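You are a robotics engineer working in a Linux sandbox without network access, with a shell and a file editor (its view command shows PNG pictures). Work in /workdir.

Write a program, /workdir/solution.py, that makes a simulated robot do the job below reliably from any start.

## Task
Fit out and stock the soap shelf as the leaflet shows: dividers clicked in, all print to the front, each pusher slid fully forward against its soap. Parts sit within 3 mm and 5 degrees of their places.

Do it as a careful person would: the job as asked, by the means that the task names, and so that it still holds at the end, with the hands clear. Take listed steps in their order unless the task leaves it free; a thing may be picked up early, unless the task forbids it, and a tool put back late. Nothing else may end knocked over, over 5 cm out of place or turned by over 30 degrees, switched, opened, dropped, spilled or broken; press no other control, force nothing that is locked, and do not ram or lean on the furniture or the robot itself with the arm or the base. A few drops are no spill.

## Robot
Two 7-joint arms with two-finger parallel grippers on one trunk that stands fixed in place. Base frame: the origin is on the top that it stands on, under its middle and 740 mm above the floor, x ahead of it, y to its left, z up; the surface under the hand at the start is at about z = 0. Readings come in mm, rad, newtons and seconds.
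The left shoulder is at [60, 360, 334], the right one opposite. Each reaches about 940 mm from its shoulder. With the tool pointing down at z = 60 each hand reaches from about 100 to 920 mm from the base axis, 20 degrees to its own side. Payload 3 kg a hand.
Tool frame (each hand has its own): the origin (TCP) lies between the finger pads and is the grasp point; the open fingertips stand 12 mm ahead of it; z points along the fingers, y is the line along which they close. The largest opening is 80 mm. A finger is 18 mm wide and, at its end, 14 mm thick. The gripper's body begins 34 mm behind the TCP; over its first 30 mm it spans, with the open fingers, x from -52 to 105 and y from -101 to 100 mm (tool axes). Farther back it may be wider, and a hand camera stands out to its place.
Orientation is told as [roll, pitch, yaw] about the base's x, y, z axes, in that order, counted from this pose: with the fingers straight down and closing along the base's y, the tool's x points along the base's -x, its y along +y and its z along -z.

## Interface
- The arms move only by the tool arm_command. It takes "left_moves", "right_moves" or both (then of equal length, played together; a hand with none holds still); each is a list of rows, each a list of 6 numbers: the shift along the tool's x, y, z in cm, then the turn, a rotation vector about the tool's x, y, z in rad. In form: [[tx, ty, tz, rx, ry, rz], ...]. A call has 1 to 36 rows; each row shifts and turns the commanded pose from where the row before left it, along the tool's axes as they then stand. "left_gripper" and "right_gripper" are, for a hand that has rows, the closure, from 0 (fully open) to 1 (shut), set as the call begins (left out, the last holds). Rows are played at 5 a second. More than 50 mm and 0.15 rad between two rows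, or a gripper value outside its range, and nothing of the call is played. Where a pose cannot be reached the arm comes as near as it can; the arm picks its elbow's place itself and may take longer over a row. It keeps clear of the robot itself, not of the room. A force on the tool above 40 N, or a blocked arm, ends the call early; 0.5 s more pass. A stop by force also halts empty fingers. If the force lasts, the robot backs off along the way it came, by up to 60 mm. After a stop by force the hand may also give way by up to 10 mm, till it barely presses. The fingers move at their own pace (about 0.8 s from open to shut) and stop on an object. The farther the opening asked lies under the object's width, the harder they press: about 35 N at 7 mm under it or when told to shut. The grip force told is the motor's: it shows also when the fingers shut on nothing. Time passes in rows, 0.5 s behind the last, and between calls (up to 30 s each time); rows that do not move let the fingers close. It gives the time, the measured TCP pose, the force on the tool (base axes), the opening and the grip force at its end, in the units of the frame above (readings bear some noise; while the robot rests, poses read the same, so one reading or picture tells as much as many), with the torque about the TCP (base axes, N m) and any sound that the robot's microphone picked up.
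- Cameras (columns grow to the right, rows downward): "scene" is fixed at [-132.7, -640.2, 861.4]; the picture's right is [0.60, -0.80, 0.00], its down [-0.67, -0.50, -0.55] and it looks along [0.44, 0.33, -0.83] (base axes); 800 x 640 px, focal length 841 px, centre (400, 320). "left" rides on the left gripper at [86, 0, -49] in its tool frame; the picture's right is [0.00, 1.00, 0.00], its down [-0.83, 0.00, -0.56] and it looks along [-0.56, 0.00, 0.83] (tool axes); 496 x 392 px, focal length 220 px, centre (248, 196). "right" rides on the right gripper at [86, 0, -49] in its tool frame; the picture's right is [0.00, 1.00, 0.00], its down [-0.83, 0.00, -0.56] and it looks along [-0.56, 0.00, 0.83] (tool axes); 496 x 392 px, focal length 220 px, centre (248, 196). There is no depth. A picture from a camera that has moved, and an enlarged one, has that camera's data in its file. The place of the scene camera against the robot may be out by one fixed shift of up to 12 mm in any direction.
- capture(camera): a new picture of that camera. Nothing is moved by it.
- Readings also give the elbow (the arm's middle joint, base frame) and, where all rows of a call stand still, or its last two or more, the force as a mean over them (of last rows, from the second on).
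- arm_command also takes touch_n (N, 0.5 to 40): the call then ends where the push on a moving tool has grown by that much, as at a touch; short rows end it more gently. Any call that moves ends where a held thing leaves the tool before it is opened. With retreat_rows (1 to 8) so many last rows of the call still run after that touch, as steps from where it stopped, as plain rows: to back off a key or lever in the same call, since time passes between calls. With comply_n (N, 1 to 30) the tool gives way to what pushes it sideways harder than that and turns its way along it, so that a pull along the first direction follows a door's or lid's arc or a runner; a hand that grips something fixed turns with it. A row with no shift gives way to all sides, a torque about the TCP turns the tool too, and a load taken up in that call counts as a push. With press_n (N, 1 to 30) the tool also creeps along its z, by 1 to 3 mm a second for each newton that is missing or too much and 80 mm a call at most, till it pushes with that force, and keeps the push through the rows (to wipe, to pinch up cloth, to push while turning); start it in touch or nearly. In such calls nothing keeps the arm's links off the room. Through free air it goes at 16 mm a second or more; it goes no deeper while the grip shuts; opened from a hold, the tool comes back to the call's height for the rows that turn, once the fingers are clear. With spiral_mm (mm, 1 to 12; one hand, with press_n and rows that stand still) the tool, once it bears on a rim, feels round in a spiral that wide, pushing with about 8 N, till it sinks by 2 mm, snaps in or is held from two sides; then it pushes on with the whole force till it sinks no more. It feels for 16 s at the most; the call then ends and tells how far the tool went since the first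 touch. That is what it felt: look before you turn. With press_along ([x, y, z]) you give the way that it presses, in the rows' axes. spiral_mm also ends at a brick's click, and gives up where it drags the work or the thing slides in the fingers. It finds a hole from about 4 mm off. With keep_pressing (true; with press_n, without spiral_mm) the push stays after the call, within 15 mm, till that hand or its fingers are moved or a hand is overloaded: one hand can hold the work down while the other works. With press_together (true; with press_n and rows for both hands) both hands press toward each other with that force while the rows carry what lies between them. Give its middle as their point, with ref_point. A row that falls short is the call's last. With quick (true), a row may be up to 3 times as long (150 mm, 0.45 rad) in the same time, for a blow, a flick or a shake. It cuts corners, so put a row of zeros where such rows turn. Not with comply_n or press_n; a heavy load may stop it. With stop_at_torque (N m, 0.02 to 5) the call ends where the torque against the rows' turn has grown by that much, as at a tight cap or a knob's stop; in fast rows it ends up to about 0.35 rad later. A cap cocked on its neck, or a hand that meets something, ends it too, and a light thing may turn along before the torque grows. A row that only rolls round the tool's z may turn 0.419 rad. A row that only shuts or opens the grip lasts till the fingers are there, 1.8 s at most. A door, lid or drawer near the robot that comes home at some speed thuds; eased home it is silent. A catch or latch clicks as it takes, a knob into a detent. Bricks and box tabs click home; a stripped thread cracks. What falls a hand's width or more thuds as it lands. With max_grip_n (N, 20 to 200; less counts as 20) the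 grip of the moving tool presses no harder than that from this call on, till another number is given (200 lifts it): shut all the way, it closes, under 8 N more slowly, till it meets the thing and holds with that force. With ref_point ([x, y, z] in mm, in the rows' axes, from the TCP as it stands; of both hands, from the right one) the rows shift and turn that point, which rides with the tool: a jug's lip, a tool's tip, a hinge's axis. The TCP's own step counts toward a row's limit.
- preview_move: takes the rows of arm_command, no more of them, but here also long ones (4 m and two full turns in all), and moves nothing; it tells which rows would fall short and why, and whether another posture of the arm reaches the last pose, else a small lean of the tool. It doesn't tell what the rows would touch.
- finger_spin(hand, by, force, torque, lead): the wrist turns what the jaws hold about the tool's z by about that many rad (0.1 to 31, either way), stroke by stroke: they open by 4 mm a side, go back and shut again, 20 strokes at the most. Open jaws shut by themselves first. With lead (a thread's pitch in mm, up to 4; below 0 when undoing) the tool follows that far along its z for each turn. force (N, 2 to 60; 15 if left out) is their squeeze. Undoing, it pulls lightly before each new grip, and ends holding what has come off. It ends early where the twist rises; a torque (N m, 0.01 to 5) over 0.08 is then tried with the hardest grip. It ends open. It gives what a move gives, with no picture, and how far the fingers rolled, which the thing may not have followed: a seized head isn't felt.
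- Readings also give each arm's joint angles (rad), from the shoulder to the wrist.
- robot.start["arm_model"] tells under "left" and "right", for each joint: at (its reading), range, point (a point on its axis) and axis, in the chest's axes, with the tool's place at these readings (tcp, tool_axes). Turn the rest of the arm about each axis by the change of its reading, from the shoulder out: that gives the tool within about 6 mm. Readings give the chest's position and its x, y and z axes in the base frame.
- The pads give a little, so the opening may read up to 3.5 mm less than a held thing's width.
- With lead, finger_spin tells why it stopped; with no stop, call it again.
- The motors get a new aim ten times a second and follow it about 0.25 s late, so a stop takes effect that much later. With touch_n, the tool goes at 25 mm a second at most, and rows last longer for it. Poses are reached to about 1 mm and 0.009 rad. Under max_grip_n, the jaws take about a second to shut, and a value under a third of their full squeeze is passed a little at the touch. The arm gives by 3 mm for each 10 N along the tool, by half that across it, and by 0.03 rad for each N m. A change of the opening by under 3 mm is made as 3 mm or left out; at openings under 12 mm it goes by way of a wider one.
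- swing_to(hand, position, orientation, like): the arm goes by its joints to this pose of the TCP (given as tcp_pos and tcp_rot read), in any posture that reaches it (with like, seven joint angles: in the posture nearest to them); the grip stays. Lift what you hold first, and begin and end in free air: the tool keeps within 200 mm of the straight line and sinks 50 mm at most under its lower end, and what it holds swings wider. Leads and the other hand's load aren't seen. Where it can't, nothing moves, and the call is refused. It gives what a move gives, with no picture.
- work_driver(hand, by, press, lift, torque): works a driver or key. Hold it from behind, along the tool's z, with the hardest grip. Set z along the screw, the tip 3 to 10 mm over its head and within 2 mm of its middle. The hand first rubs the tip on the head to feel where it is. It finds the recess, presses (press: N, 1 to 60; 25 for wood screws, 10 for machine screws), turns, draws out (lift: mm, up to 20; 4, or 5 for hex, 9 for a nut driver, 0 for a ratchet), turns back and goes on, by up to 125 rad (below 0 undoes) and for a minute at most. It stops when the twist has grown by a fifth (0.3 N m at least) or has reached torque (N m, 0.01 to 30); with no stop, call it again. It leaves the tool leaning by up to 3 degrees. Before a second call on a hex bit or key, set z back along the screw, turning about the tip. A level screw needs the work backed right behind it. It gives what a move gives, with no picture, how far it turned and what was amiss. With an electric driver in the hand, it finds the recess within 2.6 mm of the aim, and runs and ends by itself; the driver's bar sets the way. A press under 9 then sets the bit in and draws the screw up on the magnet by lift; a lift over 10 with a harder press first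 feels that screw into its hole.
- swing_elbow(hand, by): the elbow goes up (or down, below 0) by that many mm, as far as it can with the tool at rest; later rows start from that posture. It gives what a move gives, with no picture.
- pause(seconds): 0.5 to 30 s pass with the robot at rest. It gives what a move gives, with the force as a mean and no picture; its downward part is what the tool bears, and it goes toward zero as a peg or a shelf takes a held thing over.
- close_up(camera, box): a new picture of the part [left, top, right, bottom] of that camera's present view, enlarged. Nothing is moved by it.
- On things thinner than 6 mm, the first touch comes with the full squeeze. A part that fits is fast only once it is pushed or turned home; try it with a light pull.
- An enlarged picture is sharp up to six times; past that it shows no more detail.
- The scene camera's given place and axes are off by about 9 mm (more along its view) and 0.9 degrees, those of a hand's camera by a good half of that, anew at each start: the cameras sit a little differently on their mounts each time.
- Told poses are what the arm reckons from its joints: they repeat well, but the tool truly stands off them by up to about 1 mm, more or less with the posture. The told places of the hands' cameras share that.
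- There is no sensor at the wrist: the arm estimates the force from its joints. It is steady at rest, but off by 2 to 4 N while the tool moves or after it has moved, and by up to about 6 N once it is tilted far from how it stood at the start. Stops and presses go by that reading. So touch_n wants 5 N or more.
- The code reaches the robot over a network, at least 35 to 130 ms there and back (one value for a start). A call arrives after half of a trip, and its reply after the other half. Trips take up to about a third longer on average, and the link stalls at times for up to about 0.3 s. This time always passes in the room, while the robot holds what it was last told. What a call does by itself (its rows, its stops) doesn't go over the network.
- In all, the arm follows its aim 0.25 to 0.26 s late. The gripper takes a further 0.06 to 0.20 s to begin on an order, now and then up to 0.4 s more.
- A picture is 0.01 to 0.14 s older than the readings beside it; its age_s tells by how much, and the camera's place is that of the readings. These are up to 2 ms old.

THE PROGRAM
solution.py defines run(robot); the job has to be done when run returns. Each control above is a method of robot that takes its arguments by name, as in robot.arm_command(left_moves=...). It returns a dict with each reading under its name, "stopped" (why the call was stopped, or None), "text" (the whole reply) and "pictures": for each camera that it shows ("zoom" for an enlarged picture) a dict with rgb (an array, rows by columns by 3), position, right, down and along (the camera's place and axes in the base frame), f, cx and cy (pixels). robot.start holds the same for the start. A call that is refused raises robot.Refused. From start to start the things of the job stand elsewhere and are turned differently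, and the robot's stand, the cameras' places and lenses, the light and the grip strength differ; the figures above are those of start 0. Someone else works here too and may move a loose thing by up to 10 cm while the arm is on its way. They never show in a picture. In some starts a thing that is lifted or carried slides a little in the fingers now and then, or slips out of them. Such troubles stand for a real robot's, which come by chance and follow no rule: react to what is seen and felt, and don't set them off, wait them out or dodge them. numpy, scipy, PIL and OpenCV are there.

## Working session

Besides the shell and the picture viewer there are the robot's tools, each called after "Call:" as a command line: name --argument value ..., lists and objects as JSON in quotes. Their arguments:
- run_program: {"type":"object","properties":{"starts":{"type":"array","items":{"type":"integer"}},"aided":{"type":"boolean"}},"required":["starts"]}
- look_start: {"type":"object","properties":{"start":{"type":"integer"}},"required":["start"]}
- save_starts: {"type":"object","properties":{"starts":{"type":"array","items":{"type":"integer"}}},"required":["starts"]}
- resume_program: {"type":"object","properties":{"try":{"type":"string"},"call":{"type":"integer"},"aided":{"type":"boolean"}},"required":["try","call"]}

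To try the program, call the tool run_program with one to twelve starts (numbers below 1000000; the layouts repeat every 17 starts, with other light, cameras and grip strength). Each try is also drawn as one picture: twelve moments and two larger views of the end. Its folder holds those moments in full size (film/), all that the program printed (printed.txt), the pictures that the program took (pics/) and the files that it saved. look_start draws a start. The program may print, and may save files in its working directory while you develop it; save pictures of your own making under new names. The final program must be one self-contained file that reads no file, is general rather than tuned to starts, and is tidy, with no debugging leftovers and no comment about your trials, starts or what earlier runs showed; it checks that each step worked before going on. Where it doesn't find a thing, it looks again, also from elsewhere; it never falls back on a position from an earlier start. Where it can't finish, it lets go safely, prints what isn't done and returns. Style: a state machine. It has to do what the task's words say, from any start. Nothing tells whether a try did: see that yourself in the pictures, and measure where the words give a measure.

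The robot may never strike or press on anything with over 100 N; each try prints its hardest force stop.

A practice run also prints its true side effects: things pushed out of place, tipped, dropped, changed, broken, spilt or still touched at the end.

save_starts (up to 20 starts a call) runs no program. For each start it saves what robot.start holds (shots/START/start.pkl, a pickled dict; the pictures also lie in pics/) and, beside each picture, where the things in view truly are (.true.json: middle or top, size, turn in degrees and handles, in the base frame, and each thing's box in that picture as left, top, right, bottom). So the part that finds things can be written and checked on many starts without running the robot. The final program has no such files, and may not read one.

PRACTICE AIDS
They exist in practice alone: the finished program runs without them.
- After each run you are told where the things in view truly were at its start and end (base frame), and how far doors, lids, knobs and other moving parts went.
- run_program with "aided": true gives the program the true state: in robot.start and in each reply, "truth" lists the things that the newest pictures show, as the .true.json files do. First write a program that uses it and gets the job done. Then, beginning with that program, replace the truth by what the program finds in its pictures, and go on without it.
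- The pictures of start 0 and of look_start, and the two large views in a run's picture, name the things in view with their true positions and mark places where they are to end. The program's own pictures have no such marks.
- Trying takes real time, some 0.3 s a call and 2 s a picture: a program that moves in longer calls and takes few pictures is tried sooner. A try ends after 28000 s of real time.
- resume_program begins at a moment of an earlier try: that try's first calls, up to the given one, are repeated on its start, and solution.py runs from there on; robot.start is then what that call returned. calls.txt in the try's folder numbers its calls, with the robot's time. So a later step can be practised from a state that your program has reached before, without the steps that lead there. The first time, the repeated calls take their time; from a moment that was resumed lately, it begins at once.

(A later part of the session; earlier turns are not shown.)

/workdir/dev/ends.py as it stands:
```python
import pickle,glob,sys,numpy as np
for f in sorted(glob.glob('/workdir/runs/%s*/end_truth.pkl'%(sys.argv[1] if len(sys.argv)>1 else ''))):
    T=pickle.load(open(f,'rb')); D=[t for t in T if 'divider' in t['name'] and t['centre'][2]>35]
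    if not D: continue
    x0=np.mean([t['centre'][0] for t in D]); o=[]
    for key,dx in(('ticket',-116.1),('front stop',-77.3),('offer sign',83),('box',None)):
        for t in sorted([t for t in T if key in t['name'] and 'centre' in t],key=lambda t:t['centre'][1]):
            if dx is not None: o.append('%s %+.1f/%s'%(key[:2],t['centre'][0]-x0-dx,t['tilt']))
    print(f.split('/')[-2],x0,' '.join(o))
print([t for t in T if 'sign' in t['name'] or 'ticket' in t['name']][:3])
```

```bash
cd /workdir; cat src/70_job.py
```

```text
# ----------------------------------------------------------------------------------- the job

WHOLE_TABLE = (0, 720, -720, 720, 3.0)
SEARCH = ((0, 0), (0, 1.6), (0, -1.6), (1.6, 0), (-1.6, 0), (0, 3.4), (0, -3.4), (3.4, 0), (-3.4, 0))
MOST_TROUBLES = 30
UPRIGHT = {SIGN: (-3.4, 3.4), TICKET: (-2.1, 2.1), STOP: (-1.4, np.inf)}   # a top from its slot, in mm


class Stuck(Exception):
    """The job cannot be finished."""


class Job(Crew):
    """The state machine. Each state is a method that returns the next state."""

    def __init__(self, robot):
        super().__init__(robot)
        self.refused, self.steps = robot.Refused, leaflet_steps()
        self.outlooks, self.views, self.calibrated = list(OUTLOOKS), [], []
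        self.wanted, self.barred = [], collections.defaultdict(set)
        self.part = self.place = self.leg = self.busy = None
        self.leaning, self.leans = {}, collections.defaultdict(list)
        self.troubles = self.setbacks = self.inspections = 0

    def run(self, state):
        while state:
            DEV.state(self, state)  # dev
            try:
                state = state()
            except (Trouble, self.refused) as why:
                DEV.log('TROUBLE', why)  # dev
                self.troubles, self.setbacks = self.troubles + 1, self.setbacks + 1
                print(f'{why}; trying again')
                state = self.recover if self.troubles < MOST_TROUBLES else self.give_up
            except Stuck as why:
                DEV.log('STUCK', why)  # dev
                print(why)
                state = self.give_up

    # ---- finding the things

    def survey(self):
        """Look over the table, each time from new points."""
        if not self.outlooks:
            raise Stuck('not all the things of the job are to be seen')
        if not self.views:
            for arm in self.arms:
                arm.glide(raised(arm.pose, 400 - arm.pose[2, 3]))
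        self.views += self.look_over(self.outlooks.pop(0))
        if not all(thing.stands() or self.scene.find(thing, self.views, Ground(*WHOLE_TABLE))
                   for thing in (self.scene.shelf, self.scene.leaflet)):
            return self.survey
        self.unseen = [unseen(0, 740, -700, 700, 165)]
        return self.calibrate

    def calibrate(self):
        """Learn how each camera sits on its hand, from views of the shelf all round."""
        shelf = self.scene.shelf
        middle = apply(shelf.pose, (-15, 0, RAIL_Z))
        for arm in (arm for arm in self.arms if arm not in self.calibrated):
            views = []
            for yaw, lean, distance in ((0, 0, 250), (1.5, 0, 250), (2.8, 0, 250), (0, 25, 380),
                                        (-1.5, 0, 250), (-2.8, 0, 250)):
                if self.visit(arm, [viewpoint(middle, distance + more, yaw * less, lean)
                                    for less in (1, 0.85) for more in (0, 50)]):
                    views.append(arm.look(shelf.corners(18)))
            self.park(arm)
            if not self.scene.calibrate(arm.camera, views):
                shelf.seat, self.views = None, []
                return self.survey
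            self.calibrated.append(arm)
        return self.take_stock

    def take_stock(self):
        scene, ground = self.scene, Ground(*WHOLE_TABLE)
        scene.find(scene.leaflet, self.views, ground)
        if not all([thing.stands() or scene.find(thing, self.views, ground)
                    for thing in (scene.stand, scene.rack, scene.holder, *scene.boxes)]):
            return self.survey
        scene.name_tickets(self.views)
        DEV.scene(self)  # dev
        self.unseen, self.outlooks, self.views = [], None, []
        return self.next_step

    def search(self):
        """Find a part that has fallen or been moved, and see what else has changed there."""
        scene, part = self.scene, self.scene.lost()[0]
        for point, reach in self.likely_spots(part):
            x, y = point[:2]
            self.unseen = [unseen(x - 150, x + 150, y - 150, y + 150, 150)]
            views = self.look_round(point * (1, 1, 0), 330)
            if scene.hunt(part, views, point, reach):
                middle, corners = part.middle(), part.corners(25)
                scene.review(views, point, reach, part)
                scene.lose(part, part.last_seen[-1])
                if scene.hunt(part, self.look_round(middle, 270, corners), middle, 40):
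                    self.unseen, self.barred[part] = [], set()
                    self.note_if_placed(part)
                    return self.next_step
        raise Stuck(f'the {part.name} is not to be found')

    def likely_spots(self, part):
        yield apply(part.last_seen[0], part.shape.middle), 230
        for outlooks in OUTLOOKS[:2]:
            hunt = Hunt(self.look_over(outlooks), part, self.scene.things())
            for seed in hunt.seeds(np.array([200.0, 0, 0]), 700, 3):
                yield seed, 120

    def note_if_placed(self, part):
        """A part that has come to stand in an empty place of its own may stay there."""
        for place in itertools.chain(*self.steps):
            distance, angle = apart(self.scene.shelf.pose @ place.seat, part.pose)
            if (place.takes(part) and not place.filled() and part.shape is not DIVIDER
                    and len(part.flips) == 1 and distance < 2.5 and angle < 0.07):
                place.fill(part, self.scene.shelf)

    # ---- choosing what to do

    def next_step(self):
        if self.scene.lost():
            return self.search
        for step in self.steps:
            self.wanted = [place for place in step if not place.filled()]
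            if self.wanted:
                return self.push if self.wanted[0].shape is PUSHER else self.choose
        return self.inspect

    def planner(self, part, place):
        return Planner(self.arms, self.busy, self.obstacles(part), part,
                       self.scene.shelf.pose @ place.seat, place.rim, self.barred[part])

    def choose(self):
        """Settle on a part, its place, the arm and the grip. What has fallen comes first."""
        free = [part for part in self.scene.parts if part.host is not self.scene.shelf]
        firsts = {place.flavour: place for place in reversed(self.wanted)}.values()
        fallen = [part for part in free if part.last_seen]
        for parts, places in ((fallen, self.wanted), (free, firsts), (free, self.wanted)):
            planners = [(self.planner(part, place), place)
                        for place, part in itertools.product(places, parts) if place.takes(part)]
            best = np.inf, None, None, None
            for way, good_enough in ((Planner.direct, 0), (Planner.relayed, HAND_OVER_COST + 5)):
                for planner, place in planners:
                    if best[0] > good_enough + 3.5:
                        best = min(best, (*way(planner), planner.part, place), key=lambda plan: plan[0])
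            if best[1]:
                _, (self.leg, *_), self.part, self.place = best
                DEV.log('  plan', self.part.name, self.part.pose[:2, 3].round(), self.place.name, 'cost %.1f' % best[0], [(l.arm.side, l.grip.label, l.short, round(l.lift)) for l in best[1]])  # dev
                return self.approach
        if any(self.barred.values()):
            self.barred.clear()
            raise Trouble(f'no grip has served for the {self.wanted[0].name}')
        raise Stuck(f'no grip serves for the {self.wanted[0].name}')

    # ---- taking a part

    def approach(self):
        """Go above the part and see whether it is still where it was."""
        scene, part, (_, arm, grip, opening, _, lift) = self.scene, self.part, self.leg
        self.busy, planned = arm, part.pose
        self.park(arm.other, planned)
        arm.jaws(opening)
        if not self.go(arm, path_from(planned @ grip.tool, lift)):
            self.barred[part].add(('take', arm, grip.kind))
            return self.choose
        if part.host:
            views = [arm.look(part.host.corners(10))]
            seen = scene.sight(part.host, views, (10, 10, 1, 0, 0, 0.06)) is not None
        else:
            seen = scene.sight_part(part, [arm.look(part.corners(16))], 10, 0.2)
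        if not seen:
            raise Trouble(f'the {part.name} is not where it was')
        distance, angle = apart(planned, part.pose)
        return self.choose if distance > 12 or angle > 0.2 else self.grasp

    def grasp(self):
        scene, part, (_, arm, grip, opening, _, lift) = self.scene, self.part, self.leg
        self.barred[part].add(('take', arm, grip.kind))
        arm.move(above(part.pose @ grip.tool, grip.overlap + 14))
        pose = scene.pose_of(part, [arm.look(part.corners(1))], 3, 0.04)
        if pose is None:
            raise Trouble(f'the {part.name} is not where it was')
        take = pose @ grip.tool
        arm.move(above(take, grip.overlap + 5))
        if grip.pinch:
            arm.glide(above(take, -3), 2, touch_n=7)
        elif arm.glide(take, 5, touch_n=7):
            raise Trouble(f'the fingers met something beside the {part.name}')
        if not self.close_on(arm, grip, pose):
            arm.jaws(opening)
            scene.lose(part)
            raise Trouble(f'the fingers did not close on the {part.name}')
        self.barred[part].clear()
        part.last_seen, start = [pose], arm.pose
        arm.move(above(start, 30), 8)
        arm.move(above(start, lift), 20)
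        return self.hold

    def close_on(self, arm, grip, pose):
        """Shut the fingers on the part, and tell whether they have it."""
        arm.jaws(0, grip.force)
        DEV.log('   closed', arm.width, arm.force, step_of(inverse(grip.tool) @ inverse(pose) @ arm.pose))  # dev
        if abs(arm.width - grip.width) > 2.5:
            return False
        self.part.seat, self.part.host = grip.squared(inverse(arm.pose) @ pose), arm
        arm.load, arm.grip, self.busy = self.part, grip, arm
        return True

    # ---- with the part in a hand

    def hold(self):
        """See how the part sits in the hand, and find the way on from there."""
        arm, part = self.busy, self.part
        self.scene.sight_load(part, [arm.look(part.corners(8))], first=True)
        if len(part.flips) > 1:
            return self.show
        distance, angle = apart(arm.grip.tool, inverse(part.seat))
        grip = arm.grip if distance < 3 and angle < 0.06 else arm.grip.at(part.seat)
        planner = self.planner(part, self.place)
        self.leg = planner.leg('give', arm, grip)
        if self.leg:
            return self.carry
        for passes in PASSES:
            legs = planner.onward(arm, grip, passes)[1]
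            if legs:
                self.leg = legs[0]
                self.barred[part].add(('pass', grip.kind, self.leg.grip.kind))
                DEV.log('  onward', [(l.arm.side, l.grip.label, l.short, round(l.lift)) for l in legs])  # dev
                return self.hand_over
        self.set_down(arm)
        raise Trouble(f'the {part.name} cannot be put in as it is held')

    def show(self):
        """Let the other camera see on which side the print is."""
        arm, part = self.busy, self.part
        doubts = len(part.flips)
        face = PRINTS[part.shape][0]
        if self.meet(arm, [face @ viewpoint(np.zeros(3), 170, yaw, 0) for yaw in np.arange(8) * np.pi / 4]):
            views = [arm.other.look(part.corners(10))]
            self.scene.sight_load(part, views, first=True)
            self.park(arm.other, arm.pose)
        if len(part.flips) == doubts:
            part.flips = part.flips[:1]
        return self.hold

    def hand_over(self):
        """Pass the part to the other hand, which takes it as it has to be put in."""
        giver, part, (_, taker, grip, *_) = self.busy, self.part, self.leg
        taker.jaws(grip.wide)
        if not self.meet(giver, [grip.tool]):
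            return self.hold
        pose = part.pose
        for back, shift in ((60, 8), (grip.overlap + 8, 3)):
            pose = self.scene.pose_in_air(part, pose, [taker.look(part.corners(8))], shift)
            taker.move(behind(pose @ grip.tool, back), 15)
        if taker.glide(pose @ grip.tool, 5, touch_n=7):
            raise Trouble(f'the {taker.side} hand met something beside the {part.name}')
        if not self.close_on(taker, grip, pose):
            taker.jaws(grip.wide)
            raise Trouble(f'the {taker.side} hand did not close on the {part.name}')
        giver.load = None
        giver.jaws(giver.grip.loose)
        giver.glide(behind(giver.pose, 90), 15)
        self.park(giver, taker.pose)
        return self.hold

    def set_down(self, arm):
        """Lower the load onto a free spot of the table, and let go of it."""
        part, ground = arm.load, Ground(180, 560, -560, 560, 40.0)
        spots = ground.xy[ground.clear_of(blocks_of(self.obstacles()), part.shape.high.max() / 2 + 70, 5)]
        for x, y in sorted(spots, key=lambda spot: np.linalg.norm(spot - arm.pose[:2, 3]))[:12]:
            tool = frame(x, y, 0, yaw_of(arm.pose @ FINGERS_DOWN)) @ FINGERS_DOWN
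            tool = raised(tool, -min(part.shape.foot(tool @ part.seat), -12))
            self.park(arm.other, tool)
            if self.go(arm, path_from(tool, SAFE_Z)):
                arm.move(raised(tool, 15))
                break
        arm.glide(raised(arm.pose, -5 - part.shape.foot(part.pose)), 5, touch_n=7)
        self.scene.lose(part)
        arm.load = None
        arm.jaws(arm.grip.wide)

    # ---- putting it into the shelf

    def carry(self):
        arm, part = self.busy, self.part
        goal = self.scene.shelf.pose @ self.place.seat
        self.park(arm.other, goal)
        if self.go(arm, path_from(goal @ inverse(part.seat), self.leg.lift)):
            return self.insert
        self.barred[part].add(('give', arm, self.leg.grip.kind))
        return self.hold

    def shelf_seen(self, views, spread):
        """The shelf's pose as these pictures have it; after a setback, else as the look round had it."""
        pose = self.scene.sight(self.scene.shelf, views, spread)
        if pose is None and not self.setbacks:
            raise Trouble('the shelf is not where it was')
        return self.scene.shelf.pose if pose is None else pose

    def insert(self):
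        """Line the part up over its place and feel it in, trying a little to each side if need be."""
        arm, part, place, short = self.busy, self.part, self.place, self.leg.short
        depth = place.rim - place.seat[2, 3]
        goal = self.shelf_seen([arm.look(self.scene.shelf.corners(0))],
                               (8, 8, 2, 0.005, 0.005, 0.03)) @ place.seat
        views = [arm.look(part.corners(8))]
        if arm.grip.width < 10 and (self.setbacks or part.shape is not DIVIDER):
            views += self.look_across(arm)
        self.scene.sight_load(part, views, first=len(views) > 1)
        arm.move(goal @ frame(z=depth + 10) @ inverse(part.seat), 15)
        views = [arm.look(), arm.look(part.corners(8))]
        goal = self.shelf_seen(views, (2, 2, 2, 0.005, 0.005, 0.01)) @ place.seat
        self.scene.sight_load(part, views[1:])

        def height():
            return (inverse(goal) @ part.pose)[2, 3]

        def sink(by, pace, **options):
            return arm.glide(raised(arm.pose, -by), pace, **options)

        enough, arm.snapped = max(short + 1, depth - 5), False
        for dx, dy in SEARCH:
            for over in (5, 3, 1.5):
                arm.glide(goal @ frame(dx, dy, depth + over) @ inverse(part.seat), 3, touch_n=10)
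            sink(height() - (short or -6), 4 if part.shape is BOX else 2, touch_n=7)
            DEV.log('   touched', part.name, (dx, dy), (inverse(goal) @ part.pose)[:3, 3], depth)  # dev
            if height() > enough and part.shape is not BOX:
                sink(7, 1, touch_n=20 if part.shape is DIVIDER else 13, comply_n=1)
                DEV.log('   complied', (inverse(goal) @ part.pose)[:3, 3])  # dev
            if -4 < height() < enough:
                break
            arm.glide(raised(arm.pose, max(8, depth + 5 - height())), 4)
            self.scene.sight_load(part, [arm.look(part.corners(8))])
        else:
            if self.setbacks:
                self.barred[part].add(('give', arm, self.leg.grip.kind))
            raise Trouble(f'the {part.name} did not go in')
        if part.shape is DIVIDER:
            for force in (27, 36):
                if not arm.snapped:
                    sink(height() + force / 2, 1.5, touch_n=force)
            if not arm.snapped and height() > 1.5:
                raise Trouble('the divider did not click in')
        elif height() > short + 1:
            sink(height() - (short or -3), 2, touch_n=10)
            if height() > short + 3.5:
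                raise Trouble(f'the {part.name} did not go all the way in')
        DEV.log('   seated', (inverse(goal) @ part.pose)[:3, 3], DEV.text[:40])  # dev
        if part.shape is STOP:     # with its foot at the rear of the slot it cannot fall against the soap
            arm.glide(goal @ frame(1.2) @ inverse(goal) @ arm.pose)
        return self.release

    def release(self):
        arm, part, scene = self.busy, self.part, self.scene
        arm.load, part.last_seen = None, []
        self.place.fill(part, scene.shelf)
        arm.jaws(self.leg.opening)
        start = arm.pose
        arm.move(above(start, 30), 10)
        arm.glide(above(start, self.leg.lift - 10))
        if part.shape is not DIVIDER and scene.gone(part, [arm.look(part.corners(5))]):
            scene.lose(part)
            raise Trouble(f'the {part.name} does not stand in its place')
        self.setbacks = 0
        return self.next_step

    # ---- with the shut fingers

    def reach_in(self, ways, opening=0):
        """Bring a hand to the top of the easiest way: each is a cost, a path out and a tool pose.

        Gives the arm and that pose, or nothing twice.
        """
        things, options = self.obstacles(), []
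        for arm, (cost, path, tool) in itertools.product(self.arms, ways):
            space = Space(arm, things, arm.balls(opening), arm.other.rest_for(path[0]))
            cost += space.postures(path)[1].min(initial=np.inf) + crowding(things, path[0])
            if np.isfinite(cost):
                options.append((cost + 0.4 * (arm is not self.busy), arm, path, tool))
        for _, arm, path, tool in sorted(options, key=lambda option: option[0])[:6]:
            self.busy = arm
            self.park(arm.other, path[0])
            arm.jaws(opening)
            if self.go(arm, path):
                return arm, tool
        return None, None

    def push(self):
        """Slide a pusher forward with the shut fingers until its soap stands at the front."""
        scene, place = self.scene, self.wanted[0]
        pusher = next(pusher for pusher in scene.pushers if place.takes(pusher))
        ways = []
        for yaw in (0, np.pi):
            behind_it = frame(PUSHER.high[0] + 9, 0, 77 - RUNNER_Z, yaw) @ FINGERS_DOWN
            start, end = pusher.pose @ frame(5) @ behind_it, scene.shelf.pose @ place.seat @ behind_it
            path = [between(end, start, share) for share in (0, 0.33, 0.66)] + path_from(start, 65)
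            ways.append((0, path, behind_it))
        arm, behind_it = self.reach_in(ways)
        if not arm:
            raise Trouble(f'there is no way to the {pusher.name}')
        shelf = self.shelf_seen([arm.look()], (8, 8, 2, 0.005, 0.005, 0.03))
        start = shelf @ pusher.seat @ frame(5) @ behind_it
        arm.move(raised(start, 20))
        if arm.glide(start, 5, touch_n=7):
            raise Trouble(f'the fingers met something behind the {pusher.name}')
        end = shelf @ place.seat @ frame(-3) @ behind_it
        for _ in range(6):
            stopped = arm.glide(end, 4, touch_n=6)
            DEV.log('   pushed', (inverse(shelf @ place.seat @ behind_it) @ arm.pose)[:3, 3], arm.force)  # dev
            if not stopped or apart(arm.pose, end)[0] < 6:
                break
        reached = arm.pose
        arm.glide(shelf @ frame(4) @ inverse(shelf) @ arm.pose)
        arm.glide(raised(arm.pose, 70))
        for box in scene.contents(scene.shelf):
            if box.shape is BOX and box.flavour == place.flavour:
                box.seat[0, 3] = LANE_FRONT + (16 if box.seat[0, 3] < -30 else 48)
        place.fill(pusher, scene.shelf)
        shelf = self.shelf_seen([arm.look()], (8, 8, 2, 0.005, 0.005, 0.03))
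        left = (inverse(shelf @ place.seat) @ reached @ inverse(behind_it))[0, 3]
        DEV.log('   pusher left', left)  # dev
        if left > 2:
            pusher.seat = frame(left) @ place.seat
            raise Trouble(f'the {pusher.name} is not fully forward')
        return self.next_step

    # ---- the end, and troubles

    def inspect(self):
        """Look at the finished shelf from all sides."""
        middle, self.leaning = self.scene.shelf.middle(), {}
        self.scene.review(self.look_round(middle, 380, self.scene.shelf.corners(50)), middle, 150)
        if not self.scene.lost():
            return self.gauge
        self.inspections += 1
        return self.next_step if self.inspections < 5 else self.finish

    def gauge(self):
        """See from straight above how the plates stand in their loose slots."""
        scene, shelf = self.scene, self.scene.shelf
        self.leaning = {}
        for shapes, x, z in (((SIGN,), SIGN_X, 130), ((STOP, TICKET), TICKET_X, STRIP_Z)):
            plates = [part for part in scene.contents(shelf) if part.shape in shapes]
            arm = self.hover(apply(shelf.pose, (x, 0, z)), yaw_of(shelf.pose))
            view = arm.look(np.concatenate([part.corners(15) for part in plates]))
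            seen = scene.sight(shelf, [view], (4, 4, 2, 0.005, 0.005, 0.02))
            for part in plates:
                lean = scene.lean_of(part, shelf.pose if seen is None else seen, arm.look(part.corners(10)))
                if not UPRIGHT[part.shape][0] < lean < UPRIGHT[part.shape][1]:
                    self.leaning[part] = lean
        return self.straighten

    def hover(self, point, yaw):
        """Bring a camera straight over a point, and give its arm."""
        poses = [viewpoint(point, distance, yaw + quarter * np.pi / 2, 20 * (1 - quarter % 2))
                 for distance in (200, 260) for quarter in (1, -1, 0, 2)]
        for arm in sorted(self.arms, key=lambda arm: arm is not self.busy):
            self.park(arm.other, frame(*point))
            if self.visit(arm, poses):
                self.busy = arm
                return arm
        raise Trouble('there is no way to look down on the shelf')

    def straighten(self):
        """Set the plates that lean upright, the sign last. Each try learns from those before it."""
        parts = [part for part in self.leaning if len(self.leans[part]) < 8]
        for part in [part for part in parts if part.shape is not SIGN] or parts:
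            sides, side = self.leans[part], np.sign(self.leaning[part])
            sides.append(side)
            if part.shape is SIGN:
                self.rock(part, 1.2 - 0.7 * sum(sides[1:]))
            else:
                outcomes = [after for before, after in zip(sides, sides[1:]) if before == side]
                self.tip_back(part, side, 0.6 * side * sum(outcomes) - 1.2 * (part.shape is STOP))
        return self.gauge if parts else self.finish

    def rock(self, sign, rest):
        """Tip the sign forward between open fingers, which sets its foot against the slot's rear wall,
        and then back until its top is so far behind the slot's middle."""
        tools = [frame(0, 0, SIGN.height, yaw) @ FINGERS_DOWN for yaw in (np.pi / 2, -np.pi / 2)]
        arm, tool = self.reach_in([(0, path_from(sign.pose @ tool, 75), tool) for tool in tools], 34)
        if arm:
            arm.move(raised(sign.pose @ tool, 20))
            if not arm.glide(sign.pose @ tool, 4, touch_n=7):
                slack = (arm.width - 3) / 2
                for top in (-9 - slack, slack - 3):
                    arm.glide(sign.pose @ frame(top) @ tool, 2, touch_n=7)
                arm.ease(sign.pose @ frame(slack + rest) @ tool)
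                arm.glide(sign.pose @ tool, 3)
            arm.move(raised(arm.pose, 70), 10)

    def tip_back(self, part, side, past):
        """Push the top of a plate with the side of the shut fingers, to so far past its slot's middle."""
        shelf, ways, below_top, aside = self.scene.shelf.pose, [], 5 * (side < 0), frame(8 * side)
        for lean, roll, yaw in itertools.product((0.1, 0.2, 0.3, 0.4), (0, 0.25, -0.25), (0, np.pi)):
            end = (part.seat @ frame(-side * past, 0, part.shape.height - below_top, 0, -lean, roll)
                   @ frame(9 * side, 0, 7 + below_top, yaw) @ FINGERS_DOWN)
            path = [shelf @ end, *path_from(shelf @ aside @ end, 75)]
            if min(hand_room(self.obstacles(part), pose, 0, (0, 20, 45)) for pose in path[:2]) > 2:
                ways.append((3 * lean + 3 * abs(roll), path, end))
        arm, end = self.reach_in(ways)
        if arm:
            start, end = shelf @ aside @ end, shelf @ end
            arm.move(raised(start, 12))
            if not arm.glide(start, 4, touch_n=7):
                arm.ease(end)
                DEV.log('   nudged', part.name, side, arm.pose[:3, 3], step_of(end)[3:])  # dev
                arm.glide(between(start, end, 0.3), 1)
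            arm.move(raised(arm.pose, 70), 10)

    def recover(self):
        """Get clear, see how things stand where the trouble was, and go on from there."""
        for arm in self.arms:
            if arm.load and arm.width < 0.4 * arm.grip.width:
                self.scene.lose(arm.load, *arm.load.last_seen)
                arm.load = None
        self.back_off()
        if self.outlooks is not None:
            return self.survey
        if not self.scene.lost():
            point = self.busy.pose[:3, 3] * (1, 1, 0)
            self.scene.review(self.look_round(point, 330), point, 230)
        return self.hold if self.busy.load else self.next_step

    def give_up(self):
        """Let go safely of what is held."""
        try:
            for arm in self.arms:
                if arm.load:
                    self.set_down(arm)
            self.back_off()
        except (Trouble, self.refused) as why:
            print(why)
        return self.finish

    def finish(self):
        try:
            for arm in self.arms:
                self.park(arm)
        except (Trouble, self.refused) as why:
            print(why)
        missing = [place.name for place in itertools.chain(*self.steps) if not place.filled()]
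        missing += [f'{part.name} (it leans)' for part in self.leaning]
        print('Not done: ' + ', '.join(missing) if missing else 'The shelf is fitted out and stocked.')
```

Call:
run_program --starts '[52,53,54,56,64,65]' --aided true

```text
start 52: the program ran to its end; ended at 1277 s after 911 calls; force stops 0; side effects: none; picture: runs/041_start52/film.png
truly, at the start (base frame, mm): front stop middle [367.0, -438.0, 27.0], turned -81.0 degrees; rose soap ticket middle [288.0, -451.0, 21.0], turned -81.0 degrees; rose soap box middle [304.0, 142.0, 44.0], turned 93.0 degrees; rose soap box middle [162.0, 192.0, 44.0], turned 69.0 degrees; front stop middle [407.0, -432.0, 27.0], turned -81.0 degrees; lemon soap ticket middle [328.0, -444.0, 21.0], turned -81.0 degrees; lemon soap box middle [272.0, 298.0, 44.0], turned -121.0 degrees; lemon soap box middle [476.0, 396.0, 44.0], turned 169.0 degrees; front stop middle [446.0, -426.0, 27.0], turned -81.0 degrees; ocean soap ticket middle [248.0, -457.0, 21.0], turned -81.0 degrees; ocean soap box middle [495.0, 54.0, 44.0], turned -32.0 degrees; ocean soap box middle [234.0, 194.0, 44.0], turned -80.0 degrees; offer sign middle [423.0, 216.0, 82.0], turned -73.0 degrees; divider middle [316.0, -221.0, 30.0], turned -89.0 degrees; divider middle [316.0, -257.0, 30.0], turned -89.0 degrees; divider middle [317.0, -293.0, 30.0], turned -89.0 degrees
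truly, at the end (base frame, mm): front stop middle [270.0, 17.0, 35.0], turned -90.0 degrees; rose soap ticket middle [231.0, 17.0, 29.0], turned -90.0 degrees; rose soap box middle [291.0, 16.0, 60.0], turned -90.0 degrees; rose soap box middle [323.0, 17.0, 60.0], turned -90.0 degrees; front stop middle [271.0, -48.0, 35.0], turned -90.0 degrees; lemon soap ticket middle [232.0, -49.0, 29.0], turned -90.0 degrees; lemon soap box middle [323.0, -49.0, 60.0], turned -90.0 degrees; lemon soap box middle [291.0, -48.0, 60.0], turned -90.0 degrees; front stop middle [271.0, -114.0, 35.0], turned -90.0 degrees; ocean soap ticket middle [232.0, -115.0, 29.0], turned -90.0 degrees; ocean soap box middle [324.0, -116.0, 60.0], turned -90.0 degrees; ocean soap box middle [292.0, -115.0, 60.0], turned -90.0 degrees; offer sign middle [431.0, -49.0, 90.0], turned -90.0 degrees; divider middle [348.0, -148.0, 38.0], turned -90.0 degrees; divider middle [348.0, -82.0, 38.0], turned -90.0 degrees; divider middle [347.0, -16.0, 38.0], turned -90.0 degrees
The shelf is fitted out and stocked.

start 53: the program ran to its end; ended at 1529 s after 1049 calls; force stops 0; side effects: none; picture: runs/041_start53/film.png
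truly, at the start (base frame, mm): front stop middle [344.0, -533.0, 27.0], turned -83.0 degrees; rose soap ticket middle [265.0, -542.0, 21.0], turned -83.0 degrees; rose soap box middle [271.0, 154.0, 44.0], turned 141.0 degrees; rose soap box middle [92.0, 58.0, 44.0], turned 6.0 degrees; front stop middle [384.0, -528.0, 27.0], turned -83.0 degrees; lemon soap ticket middle [304.0, -538.0, 21.0], turned -83.0 degrees; lemon soap box middle [551.0, 92.0, 44.0], turned -23.0 degrees; lemon soap box middle [159.0, 181.0, 44.0], turned -73.0 degrees; front stop middle [423.0, -523.0, 27.0], turned -83.0 degrees; ocean soap ticket middle [225.0, -547.0, 21.0], turned -83.0 degrees; ocean soap box middle [405.0, 345.0, 44.0], turned -48.0 degrees; ocean soap box middle [102.0, -69.0, 44.0], turned 146.0 degrees; offer sign middle [435.0, 105.0, 82.0], turned -101.0 degrees; divider middle [310.0, -310.0, 30.0], turned -94.0 degrees; divider middle [308.0, -345.0, 30.0], turned -94.0 degrees; divider middle [305.0, -381.0, 30.0], turned -94.0 degrees
truly, at the end (base frame, mm): front stop middle [272.0, -84.0, 35.0], turned -89.0 degrees; rose soap ticket middle [234.0, -84.0, 29.0], turned -90.0 degrees; rose soap box middle [293.0, -84.0, 60.0], turned -90.0 degrees; rose soap box middle [325.0, -84.0, 60.0], turned -90.0 degrees; front stop middle [273.0, -150.0, 35.0], turned -90.0 degrees; lemon soap ticket middle [234.0, -150.0, 29.0], turned -90.0 degrees; lemon soap box middle [294.0, -151.0, 60.0], turned -90.0 degrees; lemon soap box middle [326.0, -151.0, 60.0], turned -90.0 degrees; front stop middle [273.0, -216.0, 35.0], turned -90.0 degrees; ocean soap ticket middle [234.0, -216.0, 29.0], turned -89.0 degrees; ocean soap box middle [294.0, -216.0,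 60.0], turned -90.0 degrees; ocean soap box middle [326.0, -216.0, 60.0], turned -90.0 degrees; offer sign middle [434.0, -150.0, 90.0], turned -90.0 degrees; divider middle [350.0, -249.0, 38.0], turned -90.0 degrees; divider middle [350.0, -183.0, 38.0], turned -90.0 degrees; divider middle [349.0, -51.0, 38.0], turned -90.0 degrees
The shelf is fitted out and stocked.

start 54: the program ran to its end; ended at 1577 s after 1108 calls; force stops 0; side effects: none; picture: runs/041_start54/film.png
truly, at the start (base frame, mm): front stop middle [368.0, -548.0, 27.0], turned -83.0 degrees; rose soap ticket middle [289.0, -558.0, 21.0], turned -83.0 degrees; rose soap box middle [342.0, 213.0, 44.0], turned -92.0 degrees; rose soap box middle [320.0, 77.0, 44.0], turned 116.0 degrees; front stop middle [408.0, -543.0, 27.0], turned -83.0 degrees; lemon soap ticket middle [329.0, -553.0, 21.0], turned -83.0 degrees; lemon soap box middle [130.0, 41.0, 44.0], turned 48.0 degrees; front stop middle [448.0, -538.0, 27.0], turned -83.0 degrees; ocean soap ticket middle [249.0, -563.0, 21.0], turned -83.0 degrees; ocean soap box middle [350.0, 311.0, 44.0], turned 87.0 degrees; offer sign middle [468.0, 151.0, 82.0], turned -97.0 degrees; divider middle [350.0, -327.0, 30.0], turned -95.0 degrees; divider middle [347.0, -362.0, 30.0], turned -95.0 degrees; divider middle [344.0, -398.0, 30.0], turned -95.0 degrees; divider middle [341.0, -434.0, 30.0], turned -95.0 degrees; left pusher middle [407.0, -84.0, 44.0], slid to -0.0 (shut 0.0, open 118.0)
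truly, at the end (base frame, mm): front stop middle [272.0, -84.0, 35.0], turned -90.0 degrees; rose soap ticket middle [233.0, -85.0, 29.0], turned -90.0 degrees; rose soap box middle [293.0, -84.0, 60.0], turned -90.0 degrees; rose soap box middle [325.0, -84.0, 60.0], turned -90.0 degrees; front stop middle [272.0, -150.0, 35.0], turned -90.0 degrees; lemon soap ticket middle [233.0, -149.0, 29.0], turned -90.0 degrees; lemon soap box middle [325.0, -151.0, 60.0], turned -90.0 degrees; lemon soap box middle [293.0, -149.0, 60.0], turned -90.0 degrees; front stop middle [273.0, -216.0, 35.0], turned -90.0 degrees; ocean soap ticket middle [234.0, -216.0, 29.0], turned -90.0 degrees; ocean soap box middle [326.0, -215.0, 60.0], turned -90.0 degrees; ocean soap box middle [294.0, -216.0, 60.0], turned -90.0 degrees; offer sign middle [433.0, -149.0, 90.0], turned -90.0 degrees; divider middle [350.0, -248.0, 38.0], turned -90.0 degrees; divider middle [350.0, -182.0, 38.0], turned -90.0 degrees; divider middle [349.0, -50.0, 38.0], turned -90.0 degrees
truly, parts that move: left pusher slides from 0 (shut) to 118 (open) mm: -0 at the start, -0 to -0 on the way, 0 at the end; right pusher slides from 0 (shut) to 118 (open) mm: 0 at the start, 0 to 0 on the way, 0 at the end; middle pusher slides from 0 (shut) to 118 (open) mm: 0 at the start, 0 to 0 on the way, 0 at the end
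The shelf is fitted out and stocked.

start 56: the program ran to its end; ended at 1365 s after 944 calls; force stops 0; side effects: none; picture: runs/041_start56/film.png
truly, at the start (base frame, mm): front stop middle [333.0, -230.0, 27.0], turned -91.0 degrees; rose soap ticket middle [253.0, -229.0, 21.0], turned -91.0 degrees; rose soap box middle [454.0, 627.0, 44.0], turned 131.0 degrees; rose soap box middle [243.0, 320.0, 44.0], turned 17.0 degrees; front stop middle [373.0, -231.0, 27.0], turned -91.0 degrees; lemon soap ticket middle [293.0, -230.0, 21.0], turned -91.0 degrees; lemon soap box middle [404.0, 426.0, 44.0], turned 150.0 degrees; lemon soap box middle [295.0, 432.0, 44.0], turned -122.0 degrees; front stop middle [413.0, -231.0, 27.0], turned -91.0 degrees; ocean soap box middle [216.0, 405.0, 44.0], turned -9.0 degrees; ocean soap box middle [319.0, 545.0, 44.0], turned 104.0 degrees; offer sign middle [551.0, 408.0, 82.0], turned -83.0 degrees; divider middle [351.0, -19.0, 30.0], turned -83.0 degrees; divider middle [355.0, -55.0, 30.0], turned -83.0 degrees; divider middle [359.0, -91.0, 30.0], turned -83.0 degrees; divider middle [363.0, -127.0, 30.0], turned -83.0 degrees
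truly, at the end (base frame, mm): front stop middle [273.0, 150.0, 35.0], turned -90.0 degrees; rose soap ticket middle [233.0, 216.0, 29.0], turned -90.0 degrees; rose soap box middle [326.0, 216.0, 60.0], turned -90.0 degrees; rose soap box middle [294.0, 216.0, 60.0], turned -90.0 degrees; front stop middle [273.0, 216.0, 35.0], turned -90.0 degrees; lemon soap ticket middle [233.0, 149.0, 29.0], turned -90.0 degrees; lemon soap box middle [294.0, 150.0, 60.0], turned -90.0 degrees; lemon soap box middle [326.0, 150.0, 60.0], turned -90.0 degrees; front stop middle [273.0, 84.0, 35.0], turned -90.0 degrees; ocean soap ticket middle [234.0, 83.0, 29.0], turned -90.0 degrees; ocean soap box middle [326.0, 83.0, 60.0], turned -90.0 degrees; ocean soap box middle [294.0, 84.0, 60.0], turned -90.0 degrees; offer sign middle [433.0, 149.0, 90.0], turned -90.0 degrees; divider middle [350.0, 51.0, 38.0], turned -90.0 degrees; divider middle [350.0, 117.0, 38.0], turned -90.0 degrees; divider middle [350.0, 183.0, 38.0], turned -90.0 degrees
The shelf is fitted out and stocked.

start 64: the program ran to its end; ended at 54 s after 66 calls; force stops 0; side effects: none; picture: runs/041_start64/film.png
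truly, at the start (base frame, mm): front stop middle [364.0, -341.0, 27.0], turned -80.0 degrees; rose soap ticket middle [286.0, -355.0, 21.0], turned -80.0 degrees; rose soap box middle [269.0, 407.0, 44.0], turned -32.0 degrees; front stop middle [404.0, -335.0, 27.0], turned -80.0 degrees; lemon soap ticket middle [325.0, -348.0, 21.0], turned -80.0 degrees; lemon soap box middle [388.0, 247.0, 44.0], turned -172.0 degrees; lemon soap box middle [241.0, 313.0, 44.0], turned 116.0 degrees; front stop middle [443.0, -328.0, 27.0], turned -80.0 degrees; ocean soap ticket middle [246.0, -361.0, 21.0], turned -80.0 degrees; ocean soap box middle [164.0, 219.0, 44.0], turned 73.0 degrees; ocean soap box middle [431.0, 468.0, 44.0], turned -39.0 degrees; offer sign middle [583.0, 295.0, 82.0], turned -74.0 degrees; divider middle [307.0, -119.0, 30.0], turned -75.0 degrees; divider middle [317.0, -154.0, 30.0], turned -75.0 degrees; divider middle [326.0, -189.0, 30.0], turned -75.0 degrees; divider middle [335.0, -223.0, 30.0], turned -75.0 degrees
truly, at the end (base frame, mm): front stop middle [364.0, -341.0, 27.0], turned -80.0 degrees; rose soap ticket middle [286.0, -355.0, 21.0], turned -80.0 degrees; rose soap box middle [56.0, 208.0, 44.0], turned -166.0 degrees; rose soap box middle [269.0, 407.0, 44.0], turned -32.0 degrees; front stop middle [404.0, -335.0, 27.0], turned -80.0 degrees; lemon soap ticket middle [325.0, -348.0, 21.0], turned -80.0 degrees; lemon soap box middle [388.0, 247.0, 44.0], turned -172.0 degrees; lemon soap box middle [241.0, 313.0, 44.0], turned 116.0 degrees; front stop middle [443.0, -328.0, 27.0], turned -80.0 degrees; ocean soap ticket middle [246.0, -361.0, 21.0], turned -80.0 degrees; ocean soap box middle [164.0, 219.0, 44.0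], turned 73.0 degrees; ocean soap box middle [431.0, 468.0, 44.0], turned -39.0 degrees; offer sign middle [583.0, 295.0, 82.0], turned -74.0 degrees; divider middle [307.0, -119.0, 30.0], turned -75.0 degrees; divider middle [317.0, -154.0, 30.0], turned -75.0 degrees; divider middle [326.0, -189.0, 30.0], turned -75.0 degrees
not all the things of the job are to be seen
Not done: divider, divider, divider, divider, front stop, front stop, front stop, first rose soap, first lemon soap, first ocean soap, second rose soap, second lemon soap, second ocean soap, rose pusher, lemon pusher, ocean pusher, rose ticket, ocean ticket, lemon ticket, sign

start 65: the program ran to its end; ended at 1155 s after 755 calls; force stops 0; side effects: none; picture: runs/041_start65/film.png
truly, at the start (base frame, mm): front stop middle [371.0, -340.0, 27.0], turned -77.0 degrees; rose soap ticket middle [294.0, -358.0, 21.0], turned -77.0 degrees; rose soap box middle [244.0, 427.0, 44.0], turned -52.0 degrees; rose soap box middle [490.0, 16.0, 44.0], turned -100.0 degrees; front stop middle [410.0, -330.0, 27.0], turned -77.0 degrees; lemon soap ticket middle [333.0, -349.0, 21.0], turned -77.0 degrees; lemon soap box middle [286.0, 299.0, 44.0], turned 119.0 degrees; front stop middle [449.0, -321.0, 27.0], turned -77.0 degrees; ocean soap ticket middle [255.0, -368.0, 21.0], turned -77.0 degrees; ocean soap box middle [435.0, 418.0, 44.0], turned 18.0 degrees; offer sign middle [361.0, 280.0, 82.0], turned -90.0 degrees; divider middle [305.0, -120.0, 30.0], turned -99.0 degrees; divider middle [299.0, -156.0, 30.0], turned -99.0 degrees; divider middle [293.0, -191.0, 30.0], turned -99.0 degrees; divider middle [287.0, -227.0, 30.0], turned -99.0 degrees; leaflet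 middle [640.0, -40.0, 133.0], turned -90.0 degrees
truly, at the end (base frame, mm): front stop middle [272.0, 116.0, 35.0], turned -91.0 degrees; rose soap ticket middle [347.0, 83.0, 81.0], turned -90.0 degrees; rose soap box middle [325.0, 117.0, 60.0], turned -90.0 degrees; rose soap box middle [293.0, 117.0, 60.0], turned -90.0 degrees; front stop middle [272.0, 51.0, 35.0], turned -91.0 degrees; lemon soap ticket middle [333.0, -349.0, 21.0], turned -77.0 degrees; lemon soap box middle [293.0, 50.0, 60.0], turned -90.0 degrees; lemon soap box middle [325.0, 50.0, 60.0], turned -90.0 degrees; front stop middle [270.0, -16.0, 35.0], turned -90.0 degrees; ocean soap box middle [325.0, -15.0, 60.0], turned -90.0 degrees; ocean soap box middle [293.0, -14.0, 60.0], turned -90.0 degrees; offer sign middle [356.0, 278.0, 82.0], turned -94.0 degrees; divider middle [349.0, 150.0, 38.0], turned -90.0 degrees; divider middle [348.0, -48.0, 38.0], turned -90.0 degrees; divider middle [349.0, 18.0, 38.0], turned -90.0 degrees; divider middle [349.0, 84.0, 38.0], turned -90.0 degrees
truly, parts that move: left pusher slides from 0 (shut) to 118 (open) mm: -0 at the start, -0 to -0 on the way, -0 at the end
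no grip serves for the rose ticket
Not done: rose ticket, lemon ticket, sign
```

```bash
cd /workdir; python3 dev/ends.py 041 | head -30; cat runs/041_start64/log.txt | cut -c1-160 | head -40; ls runs/041_start64 runs/041_start64/pics | head -80
```

```text
041_start52 347.6666666666667 ti +0.4/0 ti +0.4/0 ti -0.6/0 fr +0.6/0 fr +0.6/0 fr -0.4/0 of +0.3/0
041_start53 349.6666666666667 ti +0.4/0 ti +0.4/0 ti +0.4/0 fr +0.6/0 fr +0.6/0 fr -0.4/0 of +1.3/1
041_start54 349.6666666666667 ti +0.4/0 ti -0.6/2 ti -0.6/0 fr +0.6/0 fr -0.4/0 fr -0.4/0 of +0.3/0
041_start56 350.0 ti +0.1/0 ti -0.9/3 ti -0.9/0 fr +0.3/0 fr +0.3/0 fr +0.3/0 of +0.0/0
041_start65 348.75 ti +100.3/0 ti +114.3/11 fr -1.5/5 fr +0.5/0 fr +0.5/0 of -75.8/1
[{'name': 'rose soap ticket', 'centre': [347.0, 83.0, 81.0], 'size': [52.0, 3.0, 33.0], 'yaw': -90.0, 'tilt': 11, 'foot_top_z': [63.0, 98.0]}, {'name': 'lemon soap ticket', 'centre': [333.0, -349.0, 21.0], 'size': [52.0, 3.0, 33.0], 'yaw': -77.0, 'tilt': 0, 'foot_top_z': [4.0, 37.0]}, {'name': 'offer sign', 'centre': [356.0, 278.0, 82.0], 'size': [200.0, 4.0, 155.0], 'yaw': -94.0, 'tilt': 1, 'foot_top_z': [4.0, 159.0]}]
== survey  call 0 t=0 real=0
    glide l [586.4 270.8 400. ] err [-0.2 -0.5  0.6] [0. 0. 0.] F [ 0. -1. -1.] w 80.0  
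    glide r [ 557.5 -181.   400. ] err [-0.4 -0.1  0.7] [0. 0. 0.] F [ 1.  1. -1.] w 80.0  
    swing l [430. 100. 480.] [-0.66  0.02  1.14  1.66  0.27  2.    0.54] dq 0.54  
    swing r [ 430. -100.  480.] [-0.7   0.02  1.18  1.66  0.27  2.    0.54] dq 0.57  
   shelf 0.86 0.97 722
  found shelf (array([347.4,  47.1,   0. ]), 0.3)
   candidates [(0.51, 0.46, array([ 685., -109.])), (0.47, 0.41, array([686., -66.])), (0.45, 0.44, array([ 489., -101.])), (0.42, 0.38, array([684.,   5.]))]
  found leaflet None
== survey  call 30 t=27 real=16
   candidates [(0.47, 0.47, array([ 487., -101.])), (0.44, 0.31, array([ 685., -110.])), (0.42, 0.3, array([688., -24.])), (0.39, 0.27, array([ 687., -144.]))]
  found leaflet None
== survey  call 52 t=42 real=26
   candidates [(0.47, 0.44, array([ 489., -101.])), (0.45, 0.31, array([693., -97.])), (0.42, 0.34, array([691., -63.])), (0.4, 0.26, array([ 694., -146.]))]
  found leaflet None
== survey  call 64 t=52 real=33
STUCK not all the things of the job are to be seen
PRINT not all the things of the job are to be seen
== give_up  call 64 t=52 real=33
== finish  call 64 t=52 real=33
PRINT Not done: divider, divider, divider, divider, front stop, front stop, front stop, first rose soap, first lemon soap, first ocean soap, second rose soap, s
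VERDICT ['divider ?', 'divider ?', 'divider ?', 'divider ?', 'front stop ?', 'front stop ?', 'front stop ?', 'first rose soap ?', 'first lemon soap ?', 'first o
runs/041_start64:
calls.txt
end_truth.pkl
film
film.png
log.txt
pics
printed.txt
s0064_finish.pkl
s0064_give_up.pkl
solution.py
start.pkl

runs/041_start64/pics:
000_left.json
000_left.png
000_right.json
000_right.png
000_scene.json
000_scene.png
008_zoom.json
008_zoom.png
009_zoom.json
009_zoom.png
010_zoom.json
010_zoom.png
011_zoom.json
011_zoom.png
014_zoom.json
014_zoom.png
015_zoom.json
015_zoom.png
016_zoom.json
016_zoom.png
017_zoom.json
017_zoom.png
018_left.json
018_left.png
022_zoom.json
022_zoom.png
023_zoom.json
023_zoom.png
024_zoom.json
024_zoom.png
025_zoom.json
025_zoom.png
029_zoom.json
029_zoom.png
030_zoom.json
030_zoom.png
031_zoom.json
031_zoom.png
032_zoom.json
032_zoom.png
033_right.json
033_right.png
037_zoom.json
037_zoom.png
038_zoom.json
038_zoom.png
039_zoom.json
039_zoom.png
040_zoom.json
040_zoom.png
042_zoom.json
042_zoom.png
043_zoom.json
043_zoom.png
044_zoom.json
044_zoom.png
045_zoom.json
045_zoom.png
049_zoom.json
049_zoom.png
050_zoom.json
050_zoom.png
051_zoom.json
051_zoom.png
052_zoom.json
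052_zoom.png
```

```bash
cd /workdir; tail -40 runs/041_start65/log.txt | cut -c1-200; for s in 52 53 54 56; do echo == $s; grep -E "TROUBLE|VERDICT|STUCK" runs/041_start$s/log.txt | cut -c1-220; done
```

```text
   orient rose ticket [nan  0.  0. nan] [np.int64(0), np.int64(3)]
   TRUE rose ticket d [-0.9 -0.7 -0.5] tilt 11 believed 11.2 
  found rose ticket (array([350.9,  84.1,  65.5]), -0.6)
== next_step  call 733 t=1075 real=592
== choose  call 733 t=1075 real=592
TROUBLE no grip has served for the rose ticket
PRINT no grip has served for the rose ticket; trying again
== recover  call 733 t=1075 real=617
    swing l [385. -43. 296.] [ 0.22 -0.02  0.67  2.17  0.    1.06 -0.66] dq 0.22  
   fit 136 shelf sup 0.91 n 1869 d [-0.11  0.24 -0.87] [-0.   0.  -0.7]
   fit 137 review rose soap sup 0.88 n 591 d [0.03 0.11 0.84] [ 5.4 -8.1 -1.7]
   paint 0.95
   fit 138 review lemon soap sup 0.89 n 486 d [ 0.2  -1.03  0.62] [-4.6  7.8 -2.6]
   paint 0.85
   fit 139 review ocean soap sup 0.85 n 573 d [-0.22  0.53 -0.15] [-2.7  5.8 -7.1]
   paint 0.87
   fit 140 review rose soap sup 0.87 n 560 d [ 0.78 -0.92  0.69] [-6.4 -2.6 11.8]
   paint 0.95
   fit 141 review lemon soap sup 0.85 n 518 d [ 0.05 -0.95  0.52] [-1.1  1.9 -6.4]
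   paint 0.86
   fit 142 review ocean soap sup 0.86 n 580 d [-0.4   0.74  0.6 ] [-0.2 13.2 -8.6]
   paint 0.84
   fit 143 review front stop sup 0.81 n 355 d [ 0.78  0.46 -0.46] [ 0.6 39.4 -9.4]
   paint 0.99
   fit 144 review front stop sup 0.85 n 341 d [ 0.37 -0.11  0.17] [ 0.4 36.8 -7.1]
   paint 0.82
   fit 145 review front stop sup 0.77 n 359 d [-0.25  0.42  0.14] [ -2.4 -67.9 -17.8]
   paint 0.99
   fit 146 review ocean ticket sup 0.94 n 342 d [-0.29  0.94  0.37] [  8.2  23.  -14.9]
   paint 0.67
   fit 147 review rose ticket sup 0.93 n 652 d [0.47 0.23 0.49] [  3.7 -61.  -21.6]
   paint 0.95
== next_step  call 750 t=1124 real=631
== choose  call 750 t=1124 real=631
STUCK no grip serves for the rose ticket
PRINT no grip serves for the rose ticket
== give_up  call 750 t=1124 real=654
== finish  call 750 t=1124 real=654
PRINT Not done: rose ticket, lemon ticket, sign
VERDICT ['front stop [ 0.3 -2.4  0. ] tilt 0 yaw -1', 'front stop [-0.8 -2.4  0. ] tilt 5 yaw 0', 'rose ticket ?', 'ocean ticket ?', 'lemon ticket ?', 'sign ?']
== 52
VERDICT ['divider ?']
== 53
TROUBLE the fingers met something behind the rose pusher
TROUBLE the sign is not where it was
VERDICT ['divider ?']
== 54
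TROUBLE the right hand did not get where it should
VERDICT ['divider ?']
== 56
VERDICT ['divider ?']
```

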